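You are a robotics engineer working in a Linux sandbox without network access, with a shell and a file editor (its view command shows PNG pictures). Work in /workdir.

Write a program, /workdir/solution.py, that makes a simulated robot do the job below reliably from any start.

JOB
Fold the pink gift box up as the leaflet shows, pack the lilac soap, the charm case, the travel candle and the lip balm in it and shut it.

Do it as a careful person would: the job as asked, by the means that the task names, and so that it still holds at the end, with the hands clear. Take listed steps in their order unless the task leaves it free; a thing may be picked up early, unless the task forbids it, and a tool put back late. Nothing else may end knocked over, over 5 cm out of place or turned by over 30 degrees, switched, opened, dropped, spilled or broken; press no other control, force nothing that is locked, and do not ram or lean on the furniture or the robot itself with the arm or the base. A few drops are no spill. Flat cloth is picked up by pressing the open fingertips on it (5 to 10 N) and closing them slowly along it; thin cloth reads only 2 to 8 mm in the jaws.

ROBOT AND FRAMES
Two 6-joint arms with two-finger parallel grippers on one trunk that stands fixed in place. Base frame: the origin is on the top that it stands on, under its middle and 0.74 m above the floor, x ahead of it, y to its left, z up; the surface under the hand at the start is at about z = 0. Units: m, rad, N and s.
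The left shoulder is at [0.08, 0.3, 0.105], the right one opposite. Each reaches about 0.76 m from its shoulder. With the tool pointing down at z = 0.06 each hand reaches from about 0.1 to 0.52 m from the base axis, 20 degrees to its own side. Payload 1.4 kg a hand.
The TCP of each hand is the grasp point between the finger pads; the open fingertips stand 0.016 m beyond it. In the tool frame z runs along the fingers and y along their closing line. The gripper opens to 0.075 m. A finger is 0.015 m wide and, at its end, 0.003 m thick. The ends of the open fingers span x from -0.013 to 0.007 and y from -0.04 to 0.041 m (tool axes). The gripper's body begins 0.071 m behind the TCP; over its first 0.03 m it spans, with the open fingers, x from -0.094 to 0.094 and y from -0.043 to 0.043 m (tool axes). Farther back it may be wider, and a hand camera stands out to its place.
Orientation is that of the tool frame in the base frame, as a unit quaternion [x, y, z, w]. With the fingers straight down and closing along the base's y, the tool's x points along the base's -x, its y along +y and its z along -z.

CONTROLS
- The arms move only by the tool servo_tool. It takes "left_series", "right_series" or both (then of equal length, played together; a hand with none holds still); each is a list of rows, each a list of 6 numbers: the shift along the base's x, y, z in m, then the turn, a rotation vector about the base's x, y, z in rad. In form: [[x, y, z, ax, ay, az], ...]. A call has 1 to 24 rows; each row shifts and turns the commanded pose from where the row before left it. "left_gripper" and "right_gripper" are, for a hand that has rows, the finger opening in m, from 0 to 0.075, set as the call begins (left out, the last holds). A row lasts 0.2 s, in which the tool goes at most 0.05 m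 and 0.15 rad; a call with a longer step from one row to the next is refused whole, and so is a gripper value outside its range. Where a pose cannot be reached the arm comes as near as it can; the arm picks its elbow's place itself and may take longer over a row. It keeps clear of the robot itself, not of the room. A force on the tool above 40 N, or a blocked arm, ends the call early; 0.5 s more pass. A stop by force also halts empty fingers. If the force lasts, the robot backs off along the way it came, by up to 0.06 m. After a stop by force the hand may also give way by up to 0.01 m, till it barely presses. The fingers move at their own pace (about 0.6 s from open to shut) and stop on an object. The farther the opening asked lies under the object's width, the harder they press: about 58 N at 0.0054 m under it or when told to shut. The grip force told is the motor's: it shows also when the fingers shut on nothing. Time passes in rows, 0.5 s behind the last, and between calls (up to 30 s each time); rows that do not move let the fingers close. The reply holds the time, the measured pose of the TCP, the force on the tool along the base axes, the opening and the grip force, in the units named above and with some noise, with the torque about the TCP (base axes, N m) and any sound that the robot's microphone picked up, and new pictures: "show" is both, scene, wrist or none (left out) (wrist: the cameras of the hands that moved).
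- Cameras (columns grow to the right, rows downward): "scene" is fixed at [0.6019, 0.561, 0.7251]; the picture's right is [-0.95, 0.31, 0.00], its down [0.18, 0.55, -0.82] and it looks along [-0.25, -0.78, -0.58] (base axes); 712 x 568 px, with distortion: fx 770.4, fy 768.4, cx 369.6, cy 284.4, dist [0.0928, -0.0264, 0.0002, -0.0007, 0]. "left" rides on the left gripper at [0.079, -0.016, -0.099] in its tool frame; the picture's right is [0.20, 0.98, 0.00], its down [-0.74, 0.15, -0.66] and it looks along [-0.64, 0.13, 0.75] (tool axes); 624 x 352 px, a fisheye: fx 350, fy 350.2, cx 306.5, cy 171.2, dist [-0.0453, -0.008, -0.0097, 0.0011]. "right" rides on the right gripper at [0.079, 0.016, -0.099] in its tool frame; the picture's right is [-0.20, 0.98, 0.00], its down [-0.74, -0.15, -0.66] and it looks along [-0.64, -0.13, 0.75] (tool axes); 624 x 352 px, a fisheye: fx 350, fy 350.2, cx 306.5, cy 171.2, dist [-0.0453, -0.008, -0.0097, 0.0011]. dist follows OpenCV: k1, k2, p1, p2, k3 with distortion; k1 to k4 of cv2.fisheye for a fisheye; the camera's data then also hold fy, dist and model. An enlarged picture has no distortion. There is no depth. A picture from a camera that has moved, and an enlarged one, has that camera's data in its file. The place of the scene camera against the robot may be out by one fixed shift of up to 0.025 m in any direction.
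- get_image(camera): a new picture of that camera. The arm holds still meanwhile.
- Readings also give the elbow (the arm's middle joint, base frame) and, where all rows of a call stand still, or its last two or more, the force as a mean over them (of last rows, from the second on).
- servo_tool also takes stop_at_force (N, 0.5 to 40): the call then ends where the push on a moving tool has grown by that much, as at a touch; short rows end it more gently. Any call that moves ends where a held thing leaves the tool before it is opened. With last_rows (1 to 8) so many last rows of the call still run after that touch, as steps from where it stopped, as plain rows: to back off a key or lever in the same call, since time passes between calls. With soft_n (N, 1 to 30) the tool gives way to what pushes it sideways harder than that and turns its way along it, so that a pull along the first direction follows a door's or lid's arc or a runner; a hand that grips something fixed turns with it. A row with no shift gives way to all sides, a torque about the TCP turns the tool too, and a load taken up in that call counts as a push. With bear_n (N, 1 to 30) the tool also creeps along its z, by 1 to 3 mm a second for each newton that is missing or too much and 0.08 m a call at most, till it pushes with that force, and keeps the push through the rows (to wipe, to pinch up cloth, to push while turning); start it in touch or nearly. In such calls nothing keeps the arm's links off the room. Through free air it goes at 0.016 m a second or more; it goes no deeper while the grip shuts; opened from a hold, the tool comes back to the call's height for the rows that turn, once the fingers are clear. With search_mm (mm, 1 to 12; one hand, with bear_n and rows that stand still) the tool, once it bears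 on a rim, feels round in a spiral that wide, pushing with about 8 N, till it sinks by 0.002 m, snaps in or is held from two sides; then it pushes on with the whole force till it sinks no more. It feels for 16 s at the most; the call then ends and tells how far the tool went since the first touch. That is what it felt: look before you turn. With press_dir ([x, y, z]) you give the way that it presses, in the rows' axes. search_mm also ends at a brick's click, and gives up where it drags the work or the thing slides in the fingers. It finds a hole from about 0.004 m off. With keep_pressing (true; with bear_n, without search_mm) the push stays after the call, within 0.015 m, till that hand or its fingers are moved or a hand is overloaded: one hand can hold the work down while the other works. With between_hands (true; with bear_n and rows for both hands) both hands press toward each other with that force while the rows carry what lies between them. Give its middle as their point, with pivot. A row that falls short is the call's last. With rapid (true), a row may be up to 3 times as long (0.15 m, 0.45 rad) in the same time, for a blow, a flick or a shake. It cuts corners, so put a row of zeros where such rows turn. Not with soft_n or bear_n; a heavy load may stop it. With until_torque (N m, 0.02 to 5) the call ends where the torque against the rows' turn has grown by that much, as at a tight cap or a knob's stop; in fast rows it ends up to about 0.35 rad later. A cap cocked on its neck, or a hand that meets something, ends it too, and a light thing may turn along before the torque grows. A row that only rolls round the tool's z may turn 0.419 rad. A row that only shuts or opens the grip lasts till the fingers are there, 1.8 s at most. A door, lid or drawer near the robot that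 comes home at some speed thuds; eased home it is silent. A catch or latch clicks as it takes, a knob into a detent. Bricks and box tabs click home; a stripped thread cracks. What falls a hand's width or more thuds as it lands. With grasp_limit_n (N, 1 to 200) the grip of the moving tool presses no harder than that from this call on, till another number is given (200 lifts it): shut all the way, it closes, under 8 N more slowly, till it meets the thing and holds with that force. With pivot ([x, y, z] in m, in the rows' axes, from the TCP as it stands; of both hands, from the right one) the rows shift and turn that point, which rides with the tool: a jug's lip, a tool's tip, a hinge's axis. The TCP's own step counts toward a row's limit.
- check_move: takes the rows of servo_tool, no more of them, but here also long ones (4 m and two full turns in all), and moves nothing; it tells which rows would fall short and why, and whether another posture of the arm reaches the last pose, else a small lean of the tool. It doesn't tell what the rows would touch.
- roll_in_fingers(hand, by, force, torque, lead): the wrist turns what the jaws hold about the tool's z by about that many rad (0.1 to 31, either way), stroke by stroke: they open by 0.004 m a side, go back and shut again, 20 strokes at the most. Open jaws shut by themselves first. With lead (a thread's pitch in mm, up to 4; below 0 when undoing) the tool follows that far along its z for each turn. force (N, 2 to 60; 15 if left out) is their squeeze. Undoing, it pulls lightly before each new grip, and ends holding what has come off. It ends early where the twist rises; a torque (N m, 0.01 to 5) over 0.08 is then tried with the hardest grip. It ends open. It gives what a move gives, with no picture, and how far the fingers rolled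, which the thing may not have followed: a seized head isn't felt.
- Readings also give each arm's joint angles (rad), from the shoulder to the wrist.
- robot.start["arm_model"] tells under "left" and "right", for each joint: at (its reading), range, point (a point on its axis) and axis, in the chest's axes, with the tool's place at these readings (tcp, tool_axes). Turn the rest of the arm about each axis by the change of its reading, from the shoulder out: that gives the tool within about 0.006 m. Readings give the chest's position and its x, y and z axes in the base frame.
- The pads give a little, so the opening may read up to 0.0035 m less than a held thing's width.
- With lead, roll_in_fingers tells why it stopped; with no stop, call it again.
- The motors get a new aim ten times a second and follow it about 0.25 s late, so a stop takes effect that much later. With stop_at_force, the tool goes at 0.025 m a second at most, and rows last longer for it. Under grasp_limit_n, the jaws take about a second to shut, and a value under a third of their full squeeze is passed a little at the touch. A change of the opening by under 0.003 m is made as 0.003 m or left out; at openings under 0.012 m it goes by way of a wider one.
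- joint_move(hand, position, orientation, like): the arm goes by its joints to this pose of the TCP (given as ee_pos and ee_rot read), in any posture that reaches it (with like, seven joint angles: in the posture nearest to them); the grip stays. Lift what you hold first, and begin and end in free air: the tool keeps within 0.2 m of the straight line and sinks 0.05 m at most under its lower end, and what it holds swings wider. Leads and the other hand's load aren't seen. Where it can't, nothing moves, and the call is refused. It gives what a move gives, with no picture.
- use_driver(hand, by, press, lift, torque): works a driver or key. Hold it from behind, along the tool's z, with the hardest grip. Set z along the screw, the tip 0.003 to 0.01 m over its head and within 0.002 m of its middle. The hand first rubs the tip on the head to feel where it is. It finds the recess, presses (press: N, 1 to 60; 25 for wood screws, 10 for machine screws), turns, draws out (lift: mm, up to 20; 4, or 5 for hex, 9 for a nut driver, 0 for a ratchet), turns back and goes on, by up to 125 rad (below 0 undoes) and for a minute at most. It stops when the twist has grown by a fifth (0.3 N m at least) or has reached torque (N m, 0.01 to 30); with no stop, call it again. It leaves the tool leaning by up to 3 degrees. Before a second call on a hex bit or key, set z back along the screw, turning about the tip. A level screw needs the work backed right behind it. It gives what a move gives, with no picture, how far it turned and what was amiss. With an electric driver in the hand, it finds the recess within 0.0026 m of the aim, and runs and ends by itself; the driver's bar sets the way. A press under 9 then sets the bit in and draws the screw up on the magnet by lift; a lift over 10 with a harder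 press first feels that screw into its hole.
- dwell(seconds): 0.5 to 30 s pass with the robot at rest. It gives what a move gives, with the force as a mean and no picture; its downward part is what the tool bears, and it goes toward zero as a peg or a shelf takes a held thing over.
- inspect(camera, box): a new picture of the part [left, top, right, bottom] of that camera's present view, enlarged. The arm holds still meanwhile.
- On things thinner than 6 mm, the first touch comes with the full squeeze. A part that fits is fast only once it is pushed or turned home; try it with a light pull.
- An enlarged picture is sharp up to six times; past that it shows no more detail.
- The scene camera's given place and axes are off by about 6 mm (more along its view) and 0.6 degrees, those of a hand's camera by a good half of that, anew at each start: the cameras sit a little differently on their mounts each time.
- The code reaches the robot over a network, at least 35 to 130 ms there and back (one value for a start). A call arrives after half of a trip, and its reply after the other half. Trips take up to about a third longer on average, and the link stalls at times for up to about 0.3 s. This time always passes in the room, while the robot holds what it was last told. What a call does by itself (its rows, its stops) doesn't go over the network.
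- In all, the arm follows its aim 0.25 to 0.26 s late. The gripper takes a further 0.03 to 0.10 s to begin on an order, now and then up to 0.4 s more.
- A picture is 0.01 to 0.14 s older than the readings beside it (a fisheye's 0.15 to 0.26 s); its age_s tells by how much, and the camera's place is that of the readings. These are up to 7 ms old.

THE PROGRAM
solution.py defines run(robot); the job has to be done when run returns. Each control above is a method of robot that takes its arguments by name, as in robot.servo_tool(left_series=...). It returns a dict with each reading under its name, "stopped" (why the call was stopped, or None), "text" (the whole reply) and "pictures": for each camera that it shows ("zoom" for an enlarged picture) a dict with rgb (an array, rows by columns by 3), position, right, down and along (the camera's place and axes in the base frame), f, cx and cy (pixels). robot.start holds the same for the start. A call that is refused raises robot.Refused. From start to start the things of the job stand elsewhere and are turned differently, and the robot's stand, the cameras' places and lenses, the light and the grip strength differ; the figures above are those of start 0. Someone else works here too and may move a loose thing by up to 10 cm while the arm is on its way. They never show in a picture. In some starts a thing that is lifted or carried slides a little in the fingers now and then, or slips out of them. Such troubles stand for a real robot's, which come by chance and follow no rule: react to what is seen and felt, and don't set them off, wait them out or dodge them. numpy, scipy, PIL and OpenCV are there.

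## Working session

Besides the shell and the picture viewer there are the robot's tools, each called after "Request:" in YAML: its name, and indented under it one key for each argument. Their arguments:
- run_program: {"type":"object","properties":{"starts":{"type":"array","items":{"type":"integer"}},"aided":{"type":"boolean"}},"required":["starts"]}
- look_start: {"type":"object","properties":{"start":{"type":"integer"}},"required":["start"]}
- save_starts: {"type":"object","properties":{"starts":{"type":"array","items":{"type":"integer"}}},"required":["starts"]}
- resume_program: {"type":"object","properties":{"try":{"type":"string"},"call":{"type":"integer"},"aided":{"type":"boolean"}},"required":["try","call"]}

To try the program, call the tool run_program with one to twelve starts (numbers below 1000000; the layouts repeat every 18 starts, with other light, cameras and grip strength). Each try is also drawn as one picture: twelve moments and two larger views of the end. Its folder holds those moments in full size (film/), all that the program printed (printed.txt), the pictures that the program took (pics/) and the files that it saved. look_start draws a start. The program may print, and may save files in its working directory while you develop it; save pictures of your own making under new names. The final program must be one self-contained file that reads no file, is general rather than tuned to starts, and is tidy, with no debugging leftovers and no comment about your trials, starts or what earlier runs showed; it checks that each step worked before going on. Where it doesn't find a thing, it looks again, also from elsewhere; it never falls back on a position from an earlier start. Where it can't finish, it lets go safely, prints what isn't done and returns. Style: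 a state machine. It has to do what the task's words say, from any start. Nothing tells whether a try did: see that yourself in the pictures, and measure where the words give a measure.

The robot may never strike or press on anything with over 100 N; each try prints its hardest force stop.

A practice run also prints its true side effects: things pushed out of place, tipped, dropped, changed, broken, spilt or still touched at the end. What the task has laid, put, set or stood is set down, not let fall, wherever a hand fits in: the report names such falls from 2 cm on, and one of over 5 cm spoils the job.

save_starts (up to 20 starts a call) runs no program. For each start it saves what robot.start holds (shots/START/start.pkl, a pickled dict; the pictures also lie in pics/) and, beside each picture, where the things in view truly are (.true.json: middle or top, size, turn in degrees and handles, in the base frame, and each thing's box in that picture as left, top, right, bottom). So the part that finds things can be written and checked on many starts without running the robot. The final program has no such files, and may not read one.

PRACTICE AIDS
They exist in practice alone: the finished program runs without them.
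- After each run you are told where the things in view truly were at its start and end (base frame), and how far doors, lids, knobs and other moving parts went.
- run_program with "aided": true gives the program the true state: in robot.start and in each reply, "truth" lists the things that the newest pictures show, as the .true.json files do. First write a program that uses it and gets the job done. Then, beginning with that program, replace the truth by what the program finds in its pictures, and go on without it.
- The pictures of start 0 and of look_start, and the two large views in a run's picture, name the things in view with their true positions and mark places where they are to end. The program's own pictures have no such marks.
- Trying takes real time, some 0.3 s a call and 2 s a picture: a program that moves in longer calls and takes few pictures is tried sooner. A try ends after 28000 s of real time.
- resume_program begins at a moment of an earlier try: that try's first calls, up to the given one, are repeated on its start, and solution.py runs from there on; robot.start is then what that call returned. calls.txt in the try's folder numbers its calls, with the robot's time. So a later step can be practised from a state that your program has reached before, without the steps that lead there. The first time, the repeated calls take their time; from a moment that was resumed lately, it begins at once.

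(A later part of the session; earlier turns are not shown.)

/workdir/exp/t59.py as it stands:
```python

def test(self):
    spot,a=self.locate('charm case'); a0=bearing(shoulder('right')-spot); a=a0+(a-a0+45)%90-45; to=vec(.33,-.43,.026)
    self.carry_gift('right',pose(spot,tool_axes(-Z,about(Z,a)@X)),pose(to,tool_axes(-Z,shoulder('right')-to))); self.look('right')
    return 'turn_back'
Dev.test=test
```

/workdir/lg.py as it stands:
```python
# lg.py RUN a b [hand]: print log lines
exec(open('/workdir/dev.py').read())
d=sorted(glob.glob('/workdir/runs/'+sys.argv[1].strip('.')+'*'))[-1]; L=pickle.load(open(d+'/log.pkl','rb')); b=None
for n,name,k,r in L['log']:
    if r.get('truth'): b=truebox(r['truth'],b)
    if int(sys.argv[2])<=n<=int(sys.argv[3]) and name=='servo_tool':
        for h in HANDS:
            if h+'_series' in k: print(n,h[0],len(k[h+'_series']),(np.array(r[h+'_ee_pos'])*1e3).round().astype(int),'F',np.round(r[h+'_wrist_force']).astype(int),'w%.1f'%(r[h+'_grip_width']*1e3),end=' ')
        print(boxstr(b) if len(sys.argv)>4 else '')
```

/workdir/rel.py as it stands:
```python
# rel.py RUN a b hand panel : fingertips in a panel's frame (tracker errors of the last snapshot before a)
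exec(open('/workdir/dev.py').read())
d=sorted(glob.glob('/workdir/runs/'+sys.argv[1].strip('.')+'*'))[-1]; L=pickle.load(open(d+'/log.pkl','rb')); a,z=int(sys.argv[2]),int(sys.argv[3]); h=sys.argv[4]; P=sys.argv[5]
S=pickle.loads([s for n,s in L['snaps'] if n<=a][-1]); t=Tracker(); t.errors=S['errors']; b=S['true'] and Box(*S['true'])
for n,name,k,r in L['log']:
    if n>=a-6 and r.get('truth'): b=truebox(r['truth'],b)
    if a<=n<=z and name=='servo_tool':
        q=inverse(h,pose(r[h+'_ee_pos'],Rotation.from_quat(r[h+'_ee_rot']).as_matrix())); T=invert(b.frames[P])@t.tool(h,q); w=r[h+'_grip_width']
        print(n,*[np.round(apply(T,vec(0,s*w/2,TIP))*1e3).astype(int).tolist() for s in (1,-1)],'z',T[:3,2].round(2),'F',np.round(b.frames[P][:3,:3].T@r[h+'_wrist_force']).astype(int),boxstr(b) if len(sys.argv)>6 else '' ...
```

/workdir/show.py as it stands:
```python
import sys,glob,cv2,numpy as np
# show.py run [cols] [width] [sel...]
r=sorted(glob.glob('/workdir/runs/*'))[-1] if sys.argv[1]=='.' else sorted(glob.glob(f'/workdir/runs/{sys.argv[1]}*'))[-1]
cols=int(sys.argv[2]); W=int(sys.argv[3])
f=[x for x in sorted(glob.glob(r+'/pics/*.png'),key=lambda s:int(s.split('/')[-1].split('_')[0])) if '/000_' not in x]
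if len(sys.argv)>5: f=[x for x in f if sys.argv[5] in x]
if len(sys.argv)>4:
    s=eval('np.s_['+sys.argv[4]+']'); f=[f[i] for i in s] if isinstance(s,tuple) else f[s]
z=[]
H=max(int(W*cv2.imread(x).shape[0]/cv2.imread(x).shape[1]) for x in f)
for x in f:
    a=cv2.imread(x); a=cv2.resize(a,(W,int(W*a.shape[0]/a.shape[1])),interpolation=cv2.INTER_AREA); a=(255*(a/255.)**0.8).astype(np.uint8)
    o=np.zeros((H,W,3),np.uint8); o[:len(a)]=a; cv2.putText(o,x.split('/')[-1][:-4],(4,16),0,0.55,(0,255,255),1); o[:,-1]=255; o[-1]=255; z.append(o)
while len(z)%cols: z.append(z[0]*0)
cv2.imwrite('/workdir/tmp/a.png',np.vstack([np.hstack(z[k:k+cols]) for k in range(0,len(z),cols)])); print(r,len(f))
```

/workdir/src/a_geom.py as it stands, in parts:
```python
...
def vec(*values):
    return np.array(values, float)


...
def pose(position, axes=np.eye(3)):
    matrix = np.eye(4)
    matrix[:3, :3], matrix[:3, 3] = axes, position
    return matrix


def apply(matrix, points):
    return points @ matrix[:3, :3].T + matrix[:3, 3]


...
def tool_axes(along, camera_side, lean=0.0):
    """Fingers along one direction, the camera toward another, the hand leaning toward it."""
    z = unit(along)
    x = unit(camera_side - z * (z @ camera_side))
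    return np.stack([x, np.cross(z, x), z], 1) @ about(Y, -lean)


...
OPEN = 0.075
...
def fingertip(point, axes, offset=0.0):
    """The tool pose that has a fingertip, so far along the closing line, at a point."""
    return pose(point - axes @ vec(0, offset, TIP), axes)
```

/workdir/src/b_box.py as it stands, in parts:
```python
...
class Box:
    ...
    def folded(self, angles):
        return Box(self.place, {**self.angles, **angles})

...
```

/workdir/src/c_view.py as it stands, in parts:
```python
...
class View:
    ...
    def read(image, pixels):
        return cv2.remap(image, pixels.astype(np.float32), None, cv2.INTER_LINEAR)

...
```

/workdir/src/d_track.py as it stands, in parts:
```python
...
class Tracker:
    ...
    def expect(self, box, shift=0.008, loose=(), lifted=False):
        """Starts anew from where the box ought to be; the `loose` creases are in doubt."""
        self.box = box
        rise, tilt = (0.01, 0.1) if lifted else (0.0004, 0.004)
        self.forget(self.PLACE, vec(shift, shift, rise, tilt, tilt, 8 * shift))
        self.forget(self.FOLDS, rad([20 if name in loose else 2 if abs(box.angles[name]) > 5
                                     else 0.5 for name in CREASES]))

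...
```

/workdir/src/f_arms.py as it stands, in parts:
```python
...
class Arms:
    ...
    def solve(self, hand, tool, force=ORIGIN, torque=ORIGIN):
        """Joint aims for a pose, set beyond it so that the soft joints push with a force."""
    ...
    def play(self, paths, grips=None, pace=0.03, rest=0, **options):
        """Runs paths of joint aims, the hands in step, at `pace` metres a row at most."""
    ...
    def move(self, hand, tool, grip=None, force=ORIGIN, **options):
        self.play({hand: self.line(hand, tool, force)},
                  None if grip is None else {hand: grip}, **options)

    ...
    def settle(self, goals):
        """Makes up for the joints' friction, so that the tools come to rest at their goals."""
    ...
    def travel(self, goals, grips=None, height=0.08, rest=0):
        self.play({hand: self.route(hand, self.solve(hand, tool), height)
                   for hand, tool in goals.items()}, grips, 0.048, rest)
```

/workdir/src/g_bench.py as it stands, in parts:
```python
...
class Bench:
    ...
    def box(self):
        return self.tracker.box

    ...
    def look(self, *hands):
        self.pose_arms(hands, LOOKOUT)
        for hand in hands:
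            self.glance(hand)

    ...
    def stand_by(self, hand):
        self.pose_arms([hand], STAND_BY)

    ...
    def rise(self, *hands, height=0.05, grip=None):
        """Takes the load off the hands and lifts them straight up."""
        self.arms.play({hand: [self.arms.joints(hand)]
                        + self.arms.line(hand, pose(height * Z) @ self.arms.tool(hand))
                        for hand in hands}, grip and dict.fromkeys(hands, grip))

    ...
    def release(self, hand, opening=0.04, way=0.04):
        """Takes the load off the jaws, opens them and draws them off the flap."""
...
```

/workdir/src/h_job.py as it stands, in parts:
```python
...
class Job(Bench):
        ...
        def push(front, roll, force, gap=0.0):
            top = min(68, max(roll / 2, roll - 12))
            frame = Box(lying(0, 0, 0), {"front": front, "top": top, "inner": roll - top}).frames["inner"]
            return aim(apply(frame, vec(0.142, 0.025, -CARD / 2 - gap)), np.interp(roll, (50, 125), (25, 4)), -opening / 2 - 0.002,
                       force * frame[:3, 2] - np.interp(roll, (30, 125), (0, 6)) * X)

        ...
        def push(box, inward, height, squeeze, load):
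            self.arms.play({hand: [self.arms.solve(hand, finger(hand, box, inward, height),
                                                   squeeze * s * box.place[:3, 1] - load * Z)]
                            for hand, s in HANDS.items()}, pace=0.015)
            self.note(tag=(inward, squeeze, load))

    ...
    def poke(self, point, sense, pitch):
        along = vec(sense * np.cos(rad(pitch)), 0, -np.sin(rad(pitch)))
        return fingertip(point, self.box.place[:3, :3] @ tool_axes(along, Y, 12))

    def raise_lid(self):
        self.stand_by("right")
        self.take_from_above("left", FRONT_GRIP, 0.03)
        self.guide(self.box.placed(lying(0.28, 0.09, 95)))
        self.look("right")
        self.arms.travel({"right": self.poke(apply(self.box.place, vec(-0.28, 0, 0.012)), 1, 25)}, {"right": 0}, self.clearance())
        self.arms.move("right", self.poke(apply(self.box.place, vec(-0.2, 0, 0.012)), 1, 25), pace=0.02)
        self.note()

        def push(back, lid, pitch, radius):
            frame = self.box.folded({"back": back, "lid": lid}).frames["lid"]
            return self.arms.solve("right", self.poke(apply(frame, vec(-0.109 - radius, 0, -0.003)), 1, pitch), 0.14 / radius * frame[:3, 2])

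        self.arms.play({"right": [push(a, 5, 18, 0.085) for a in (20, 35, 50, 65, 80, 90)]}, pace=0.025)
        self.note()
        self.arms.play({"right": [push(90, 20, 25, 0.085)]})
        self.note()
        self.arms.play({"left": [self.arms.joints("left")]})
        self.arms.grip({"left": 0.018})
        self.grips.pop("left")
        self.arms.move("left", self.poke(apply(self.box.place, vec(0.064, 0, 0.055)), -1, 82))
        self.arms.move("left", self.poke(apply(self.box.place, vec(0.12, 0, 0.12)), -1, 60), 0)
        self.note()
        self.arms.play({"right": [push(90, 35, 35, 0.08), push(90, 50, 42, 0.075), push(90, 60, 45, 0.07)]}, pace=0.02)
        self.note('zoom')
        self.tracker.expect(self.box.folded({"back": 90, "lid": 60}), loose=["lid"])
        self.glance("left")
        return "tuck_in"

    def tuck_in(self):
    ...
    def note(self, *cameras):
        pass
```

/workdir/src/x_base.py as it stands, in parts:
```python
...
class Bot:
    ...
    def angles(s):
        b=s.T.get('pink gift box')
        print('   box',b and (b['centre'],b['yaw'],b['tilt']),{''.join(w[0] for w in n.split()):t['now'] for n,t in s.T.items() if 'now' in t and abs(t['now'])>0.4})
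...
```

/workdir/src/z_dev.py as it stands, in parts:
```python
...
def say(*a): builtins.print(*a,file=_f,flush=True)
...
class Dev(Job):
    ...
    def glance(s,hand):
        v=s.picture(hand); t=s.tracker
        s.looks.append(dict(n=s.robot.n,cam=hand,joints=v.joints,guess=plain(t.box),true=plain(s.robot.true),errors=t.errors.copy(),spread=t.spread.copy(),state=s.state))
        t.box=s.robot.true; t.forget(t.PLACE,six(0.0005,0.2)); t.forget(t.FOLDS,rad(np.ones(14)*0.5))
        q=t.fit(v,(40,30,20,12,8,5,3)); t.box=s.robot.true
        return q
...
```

```bash
cd /workdir && python3 rel.py . 292 306 left base b | cut -c1-210; python3 lg.py . 303 306; python3 show.py . 3 520 -3:
```

```text
292 [41, -37, 230] [18, -108, 238] z [-0.83  0.21 -0.52] F [ 0 -2  1] (239,27,2) h98 ba=12 tu=44 be+83 w+90 be-83 w-85
293 [76, 14, 63] [46, 14, 64] z [-0.01 -0.25 -0.97] F [-1  0  1] (239,27,2) h98 ba=12 tu=44 be+83 w+90 be-83 w-85
294 [75, 5, 27] [45, 5, 27] z [-0.02 -0.25 -0.97] F [ 2  2 12] (239,27,2) h98 ba=12 tu=44 be+83 w+90 be-83 w-85
295 [68, 5, 26] [59, 5, 27] z [-0.03 -0.25 -0.97] F [ 0  2 11] (241,22,2) h99 ba=12 tu=44 be+83 w+90 be-83 w-85
296 [70, 4, 26] [61, 4, 26] z [-0.01 -0.25 -0.97] F [-4  2 10] (284,66,7) h95 nose-5 roll+0 ba=12 tu=44 be+83 w+90 be-83 w-85
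297 [70, 4, 26] [61, 4, 26] z [-0.01 -0.25 -0.97] F [-3  0 10] (284,66,7) h95 nose-5 roll+0 ba=12 tu=44 be+83 w+90 be-83 w-85
299 [70, 4, 26] [61, 4, 26] z [-0.   -0.25 -0.97] F [-2  0 10] (285,67,7) h95 nose-5 roll-0 ba=12 tu=44 be+83 w+90 be-83 w-85
300 [70, 5, 26] [61, 5, 26] z [-0.01 -0.25 -0.97] F [-3  0 10] (285,67,7) h95 nose-4 roll+0 ba=12 tu=44 be+83 w+90 be-83 w-85
301 [70, 4, 26] [61, 4, 26] z [ 0.   -0.25 -0.97] F [-2 -1 11] (285,68,7) h95 nose-5 roll+0 ba=84 li=9 tu=44 be+83 w+90 be-83 w-85
302 [70, 4, 26] [61, 4, 26] z [ 0.   -0.25 -0.97] F [-2  0 10] (285,68,7) h95 nose-5 roll+0 ba=91 li=15 tu=44 be+83 w+90 be-83 w-85
303 [68, 5, 27] [60, 5, 27] z [-0.   -0.25 -0.97] F [-2 -1  3] (285,68,7) h95 nose-5 roll+0 ba=91 li=15 tu=44 be+83 w+90 be-83 w-85
304 [69, 5, 26] [50, 5, 27] z [-0.02 -0.25 -0.97] F [-1 -2  0] (284,74,6) h95 nose-4 roll+0 ba=91 li=12 tu=44 be+83 w+90 be-83 w-85
305 [70, 6, 43] [51, 6, 47] z [-0.16 -0.18 -0.97] F [ 1  0 -2] (283,81,3) h96 nose-1 roll+0 ba=91 li=11 tu=44 be+83 w+90 be-83 w-85
306 [70, 2, 108] [70, 2, 108] z [-0.55 -0.17 -0.82] F [-1  1 -1] (279,127,2) h97 fr=51 to=38 in=60 ba=74 li=6 tu=44 be+84 w+90 be-84 w-85
303 l 1 [273 128  43] F [ 1 -1  4] w8.7 
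304 l 1 [272 128  43] F [ 2 -1  0] w18.6 
305 l 2 [271 138  62] F [ 0  1 -2] w18.6 
306 l 4 [268 201 124] F [-1 -1 -1] w0.0 
/workdir/runs/059_start15 3
```

View /workdir/tmp/a.png

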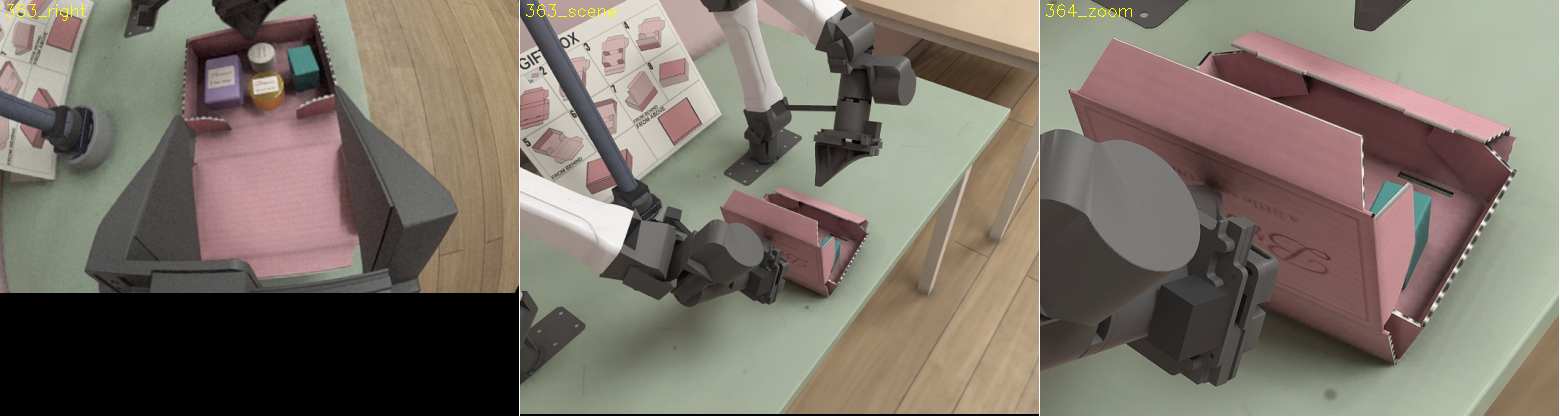

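```bash
cd /workdir && python3 - <<'E'
s=open('src/h_job.py').read()
old=s[s.index('''        self.arms.play({"right": [push(90, 20, 25, 0.085)]})'''):s.index('''        self.note('zoom')
        self.tracker.expect(self.box.folded({"back": 90, "lid": 60})''')]
new='''        self.arms.play({"right": [push(70, 0, 18, 0.085)]})
        self.release("left", 0.022, 0.05)
        self.arms.play({"left": [self.arms.solve("left", self.poke(apply(self.box.place, vec(u, 0, z)), -1, pitch))
                                 for u, z, pitch in ((0.1, 0.07, 65), (0.1, 0.04, 40))]})
        self.arms.move("left", self.poke(apply(self.box.place, vec(0.068, 0, 0.028)), -1, 35), 0)
        self.note()
        self.arms.play({"right": [push(90, 5, 18, 0.09), push(90, 20, 25, 0.09), push(90, 35, 35, 0.085), push(90, 50, 45, 0.08), push(90, 60, 50, 0.075)]}, pace=0.02)
'''
s=s.replace(old,new).replace('FRONT_GRIP, 0.03)','FRONT_GRIP, 0.021)')
s=s.replace('''loose=["lid"])
        self.glance("left")''','''loose=["lid"])
        self.arms.play({"left": [self.arms.solve("left", self.poke(apply(self.box.place, vec(u, 0, z)), -1, pitch))
                                 for u, z, pitch in ((0.115, 0.05, 40), (0.115, 0.13, 55))]}, rest=1)
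        self.glance("left")''')
open('src/h_job.py','w').write(s)
open('exp/t60.py','w').write('''
def test(self):
    self.stand_by('right')
    T=self.box.place@fingertip(vec(0.0615,0,0.0445),tool_axes(-Z,X))
    self.arms.travel({'left':pose(0.02*Z)@T},{'left':OPEN},0.08); self.arms.settle({'left':pose(0.012*Z)@T})
    for f in (3,10,18,27):
        self.arms.play({'left':[self.arms.solve('left',T,-f*Z)]},pace=0.01,rest=1); say(f,[self.robot.true.angles[n] for n in ('front','top','inner')]); self.note()
    self.rise('left'); say([self.robot.true.angles[n] for n in ('front','top','inner')]); self.look('left')
    return 'raise_lid'
Dev.test=test
''')
E
./mkdev from=059:raise_lid first=test extra=exp/t60.py; python3 dry.py | cut -c1-200
```

```text
resume 059_start15 call 291
== test call 292 t 0 (239,27,2) h98 ba=12 tu=44 be+83 w+90 be-83 w-85
3 [89.5, 77.4, 101.4]
10 [89.5, 77.4, 101.4]
18 [89.5, 77.4, 101.4]
27 [89.5, 77.4, 101.4]
[89.5, 77.4, 101.4]
== raise_lid call 301 t 19 (239,27,2) h98 ba=12 tu=44 be+83 w+90 be-83 w-85
== tuck_in call 318 t 51 (239,27,2) h98 ba=12 tu=44 be+83 w+90 be-83 w-85
== END done call 329 t 70 (239,27,2) h98 ba=12 tu=44 be+83 w+90 be-83 w-85
```

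Request:
resume_program:
  try: "059_start15"
  call: 291
  aided: true

```text
start 15: the program ran to its end; ended at 603 s after 48 calls; force stops 0; side effects: none; picture: runs/060_start15/film.png
truly, at the start (base frame, m): pink gift box middle [0.198, 0.074, 0.002], turned 91.0 degrees; lilac soap middle [0.235, -0.197, 0.013], turned -100.0 degrees; pink gift box inside top [0.197, 0.074, 0.003], turned 91.0 degrees; charm case middle [0.198, -0.108, 0.015], turned -169.0 degrees; travel candle middle [0.369, 0.265, 0.014], turned 104.0 degrees; lip balm middle [0.21, 0.448, 0.012], turned -155.0 degrees; pink gift box right front ear middle [0.286, 0.189, 0.002], turned to -0.0 degrees (shut 90.0, open 0.0); pink gift box inner wall middle [0.336, 0.078, 0.002], turned to 0.0 degrees (shut 90.0, open 0.0); pink gift box right side middle [0.196, 0.187, 0.002], turned to 0.0 degrees (shut 90.0, open 0.0); pink gift box wall top middle [0.311, 0.077, 0.002], turned to -0.0 degrees (shut 90.0, open 0.0); pink gift box front wall middle [0.287, 0.076, 0.002], turned to -0.0 degrees (shut 90.0, open 0.0); pink gift box left front ear middle [0.291, -0.036, 0.002], turned to -0.0 degrees (shut 90.0, open 0.0); pink gift box right back ear middle [0.108, 0.185, 0.002], turned to 0.0 degrees (shut 90.0, open 0.0); pink gift box left side middle [0.201, -0.039, 0.002], turned to 0.0 degrees (shut 90.0, open 0.0); pink gift box back wall middle [0.11, 0.072, 0.002], turned to -0.0 degrees (shut 90.0, open 0.0); pink gift box left back ear middle [0.113, -0.041, 0.002], turned to 0.0 degrees (shut 90.0, open 0.0)
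truly, at the end (base frame, m): pink gift box middle [0.281, 0.081, 0.002], turned -175.0 degrees; pink gift box inside top [0.281, 0.079, 0.003], turned -175.0 degrees; pink gift box lid middle [0.281, 0.074, 0.048], turned to 90.3 degrees (shut 90.0, open 0.0); pink gift box wall top middle [0.275, 0.144, 0.045], turned to 88.4 degrees (shut 90.0, open 0.0); pink gift box lid flap middle [0.276, 0.136, 0.033], turned to 88.4 degrees (shut 90.0, open 0.0); pink gift box left lid wing middle [0.369, 0.085, 0.032], turned to 87.3 degrees (shut 90.0, open 0.0); pink gift box left side middle [0.372, 0.09, 0.023], turned to 89.0 degrees (shut 90.0, open 0.0); pink gift box inner wall middle [0.275, 0.14, 0.024], turned to 90.7 degrees (shut 90.0, open 0.0); pink gift box back wall middle [0.287, 0.013, 0.023], turned to 86.8 degrees (shut 90.0, open 0.0); pink gift box left back ear middle [0.354, 0.024, 0.023], turned to 89.3 degrees (shut 90.0, open 0.0); pink gift box front wall middle [0.274, 0.148, 0.023], turned to 89.3 degrees (shut 90.0, open 0.0); pink gift box left front ear middle [0.339, 0.15, 0.023], turned to 89.5 degrees (shut 90.0, open 0.0); pink gift box right lid wing middle [0.194, 0.069, 0.032], turned to 88.5 degrees (shut 90.0, open 0.0); pink gift box right back ear middle [0.22, 0.011, 0.023], turned to 89.3 degrees (shut 90.0, open 0.0); pink gift box right side middle [0.189, 0.072, 0.023], turned to 89.0 degrees (shut 90.0, open 0.0)
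truly, parts that move: pink gift box right front ear turns from 90 (shut) to 0 (open) degrees: -0 at the start, -0 to 89.5 on the way, 89.5 at the end; pink gift box inner wall turns from 90 (shut) to 0 (open) degrees: 0 at the start, 0 to 101.4 on the way, 90.7 at the end; pink gift box right side turns from 90 (shut) to 0 (open) degrees: 0 at the start, 0 to 89.1 on the way, 89 at the end; pink gift box wall top turns from 90 (shut) to 0 (open) degrees: -0 at the start, -0 to 89.7 on the way, 88.4 at the end; pink gift box front wall turns from 90 (shut) to 0 (open) degrees: -0 at the start, -0 to 89.6 on the way, 89.3 at the end; pink gift box left front ear turns from 90 (shut) to 0 (open) degrees: -0 at the start, -0 to 89.5 on the way, 89.5 at the end; pink gift box right back ear turns from 90 (shut) to 0 (open) degrees: 0 at the start, 0 to 90 on the way, 89.3 at the end; pink gift box left side turns from 90 (shut) to 0 (open) degrees: 0 at the start, 0 to 89.1 on the way, 89 at the end
```

```bash
cd /workdir && ./out
```

```text
== test call 292 t 529 (239,27,2) h98 ba=12 tu=44 be+83 w+90 be-83 w-85
3 [89.4, 78.8, 100.1]
   297  (239,27,2) h98 ba=12 tu=44 be+83 w+90 be-83 w-85 | w 74.7 75.0 F [0, -1, 6] [0, 0, 0]
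  >> 298 heard: click, click
10 [89.4, 80.8, 98.1]
   298  (239,27,2) h98 ba=12 tu=44 be+83 w+90 be-83 w-85 | w 74.7 75.0 F [0, -1, 14] [0, 0, 0]
18 [89.4, 82.9, 96.0]
   299  (239,27,2) h98 ba=12 tu=44 be+83 w+90 be-83 w-85 | w 74.7 75.0 F [0, -1, 18] [0, 1, -1]
27 [89.6, 89.7, 89.4]
   300  (239,27,2) h98 ba=12 tu=44 be+83 w+90 be-83 w-85 | w 74.7 75.0 F [1, 0, 25] [-1, 0, 0]
[89.3, 89.7, 89.4]
== raise_lid call 303 t 549 (239,27,2) h98 ba=12 tu=44 be+83 w+90 be-83 w-85
   312  (280,82,2) h95 ba=12 tu=44 be+83 w+90 be-83 w-85 | w 8.7 0.0 F [1, -3, 3] [1, -1, 0]
   313  (280,82,2) h95 nose-1 roll+0 ba=84 li=10 tu=44 be+83 w+90 be-83 w-85 | w 8.7 0.0 F [1, -2, 3] [-2, -3, 0]
   319  (281,79,2) h95 ba=68 li=5 tu=44 be+88 w+90 be-88 w-85 | w 0.0 0.0 F [0, 1, 1] [2, 0, -2]
   320  (281,79,2) h94 ba=91 li=58 tu=44 be+90 w+90 be-90 w-87 | w 0.0 0.0 F [0, 1, 2] [0, 0, 2]
== tuck_in call 324 t 583 (281,79,2) h94 ba=91 li=58 tu=44 be+90 w+90 be-90 w-87
   325  (281,79,2) h94 ba=86 li=67 tu=58 be+90 w+90 be-90 w-87 | w 0.0 0.0 F [2, 2, 2] [-1, 0, 0]
   326  (281,79,2) h94 ba=86 li=68 tu=56 be+89 w+90 be-89 w-87 | w 0.0 0.0 F [1, 1, 2] [-1, -2, 2]
   327 (66, 80) (281,78,2) h94 ba=85 li=72 tu=71 be+89 w+90 be-89 w-87 | w 0.0 0.0 F [0, 3, 2] [0, -4, 1]
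   328 (68, 106) (281,78,2) h95 ba=85 li=70 tu=106 be+89 w+90 be-89 w-87 | w 0.0 0.0 F [-2, 5, 3] [1, -8, -1]
   329 (74, 106) (281,78,2) h95 ba=85 li=75 tu=111 be+89 w+90 be-89 w-87 | w 0.0 0.0 F [0, 4, 3] [0, -6, 0]
   330 (82, 102) (281,78,2) h94 ba=86 li=82 tu=112 be+89 w+90 be-89 w-87 | w 0.0 0.0 F [0, 4, 2] [-1, -4, 0]
   330  (281,78,2) h94 ba=86 li=82 tu=112 be+89 w+90 be-89 w-87 | w 0.0 0.0 F [0, 4, 2] [-1, -4, 0]
   332  (281,81,2) h96 ba=86 li=83 tu=91 be+89 w+90 be-89 w-87 | w 0.0 0.0 F [-1, -1, -1] [-1, -1, 1]
   333  (281,81,2) h96 ba=87 li=92 tu=88 be+89 w+90 be-89 w-87 | w 0.0 0.0 F [0, 3, 12] [0, 0, 0]
   334  (281,81,2) h96 ba=87 li=90 tu=88 be+89 w+90 be-89 w-87 | w 0.0 0.0 F [0, 0, -2] [0, 0, 1]
   335  (281,81,2) h96 ba=87 li=90 tu=88 be+89 w+90 be-89 w-87 | w 0.0 0.0 F [0, 0, -1] [3, 3, -1]
   338  (281,81,2) h96 ba=87 li=90 tu=88 be+89 w+88 be-89 w-87 | w 75.0 75.0 F [-1, 0, -1] [-1, 0, -1]
== END done call 338 t 603 (281,81,2) h96 ba=87 li=90 tu=88 be+89 w+88 be-89 w-87
```

```bash
cd /workdir
mkdir -p old/v1 && cp src/*.py old/v1/; python3 - <<'E'
import cv2,glob
a=cv2.imread('/workdir/runs/060_start15/film.png'); cv2.imwrite('/workdir/tmp/a.png',a[400:])
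E
```

```text
(no output)
```

View /workdir/tmp/a.png

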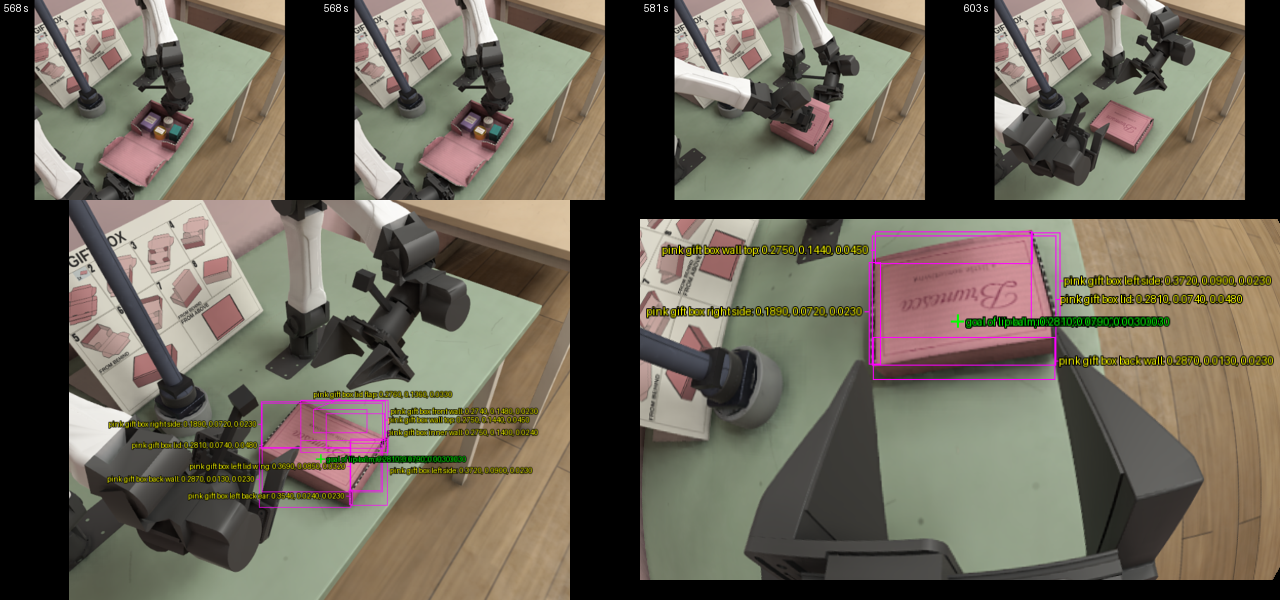

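```bash
cd /workdir && ls && wc -l src/*
```

```text
__pycache__
dev.py
dry.py
exp
guard.py
kin0.py
lg.py
mk
mkdev
old
out
pics
plan.py
rel.py
runs
shots
show.py
solution.py
src
start0
tab.py
tmp
util.py
  140 src/a_geom.py
  135 src/b_box.py
  109 src/c_view.py
   97 src/d_track.py
  113 src/f_arms.py
  141 src/g_bench.py
  318 src/h_job.py
  121 src/x_base.py
   30 src/y_truth.py
   71 src/z_dev.py
 1275 total
```

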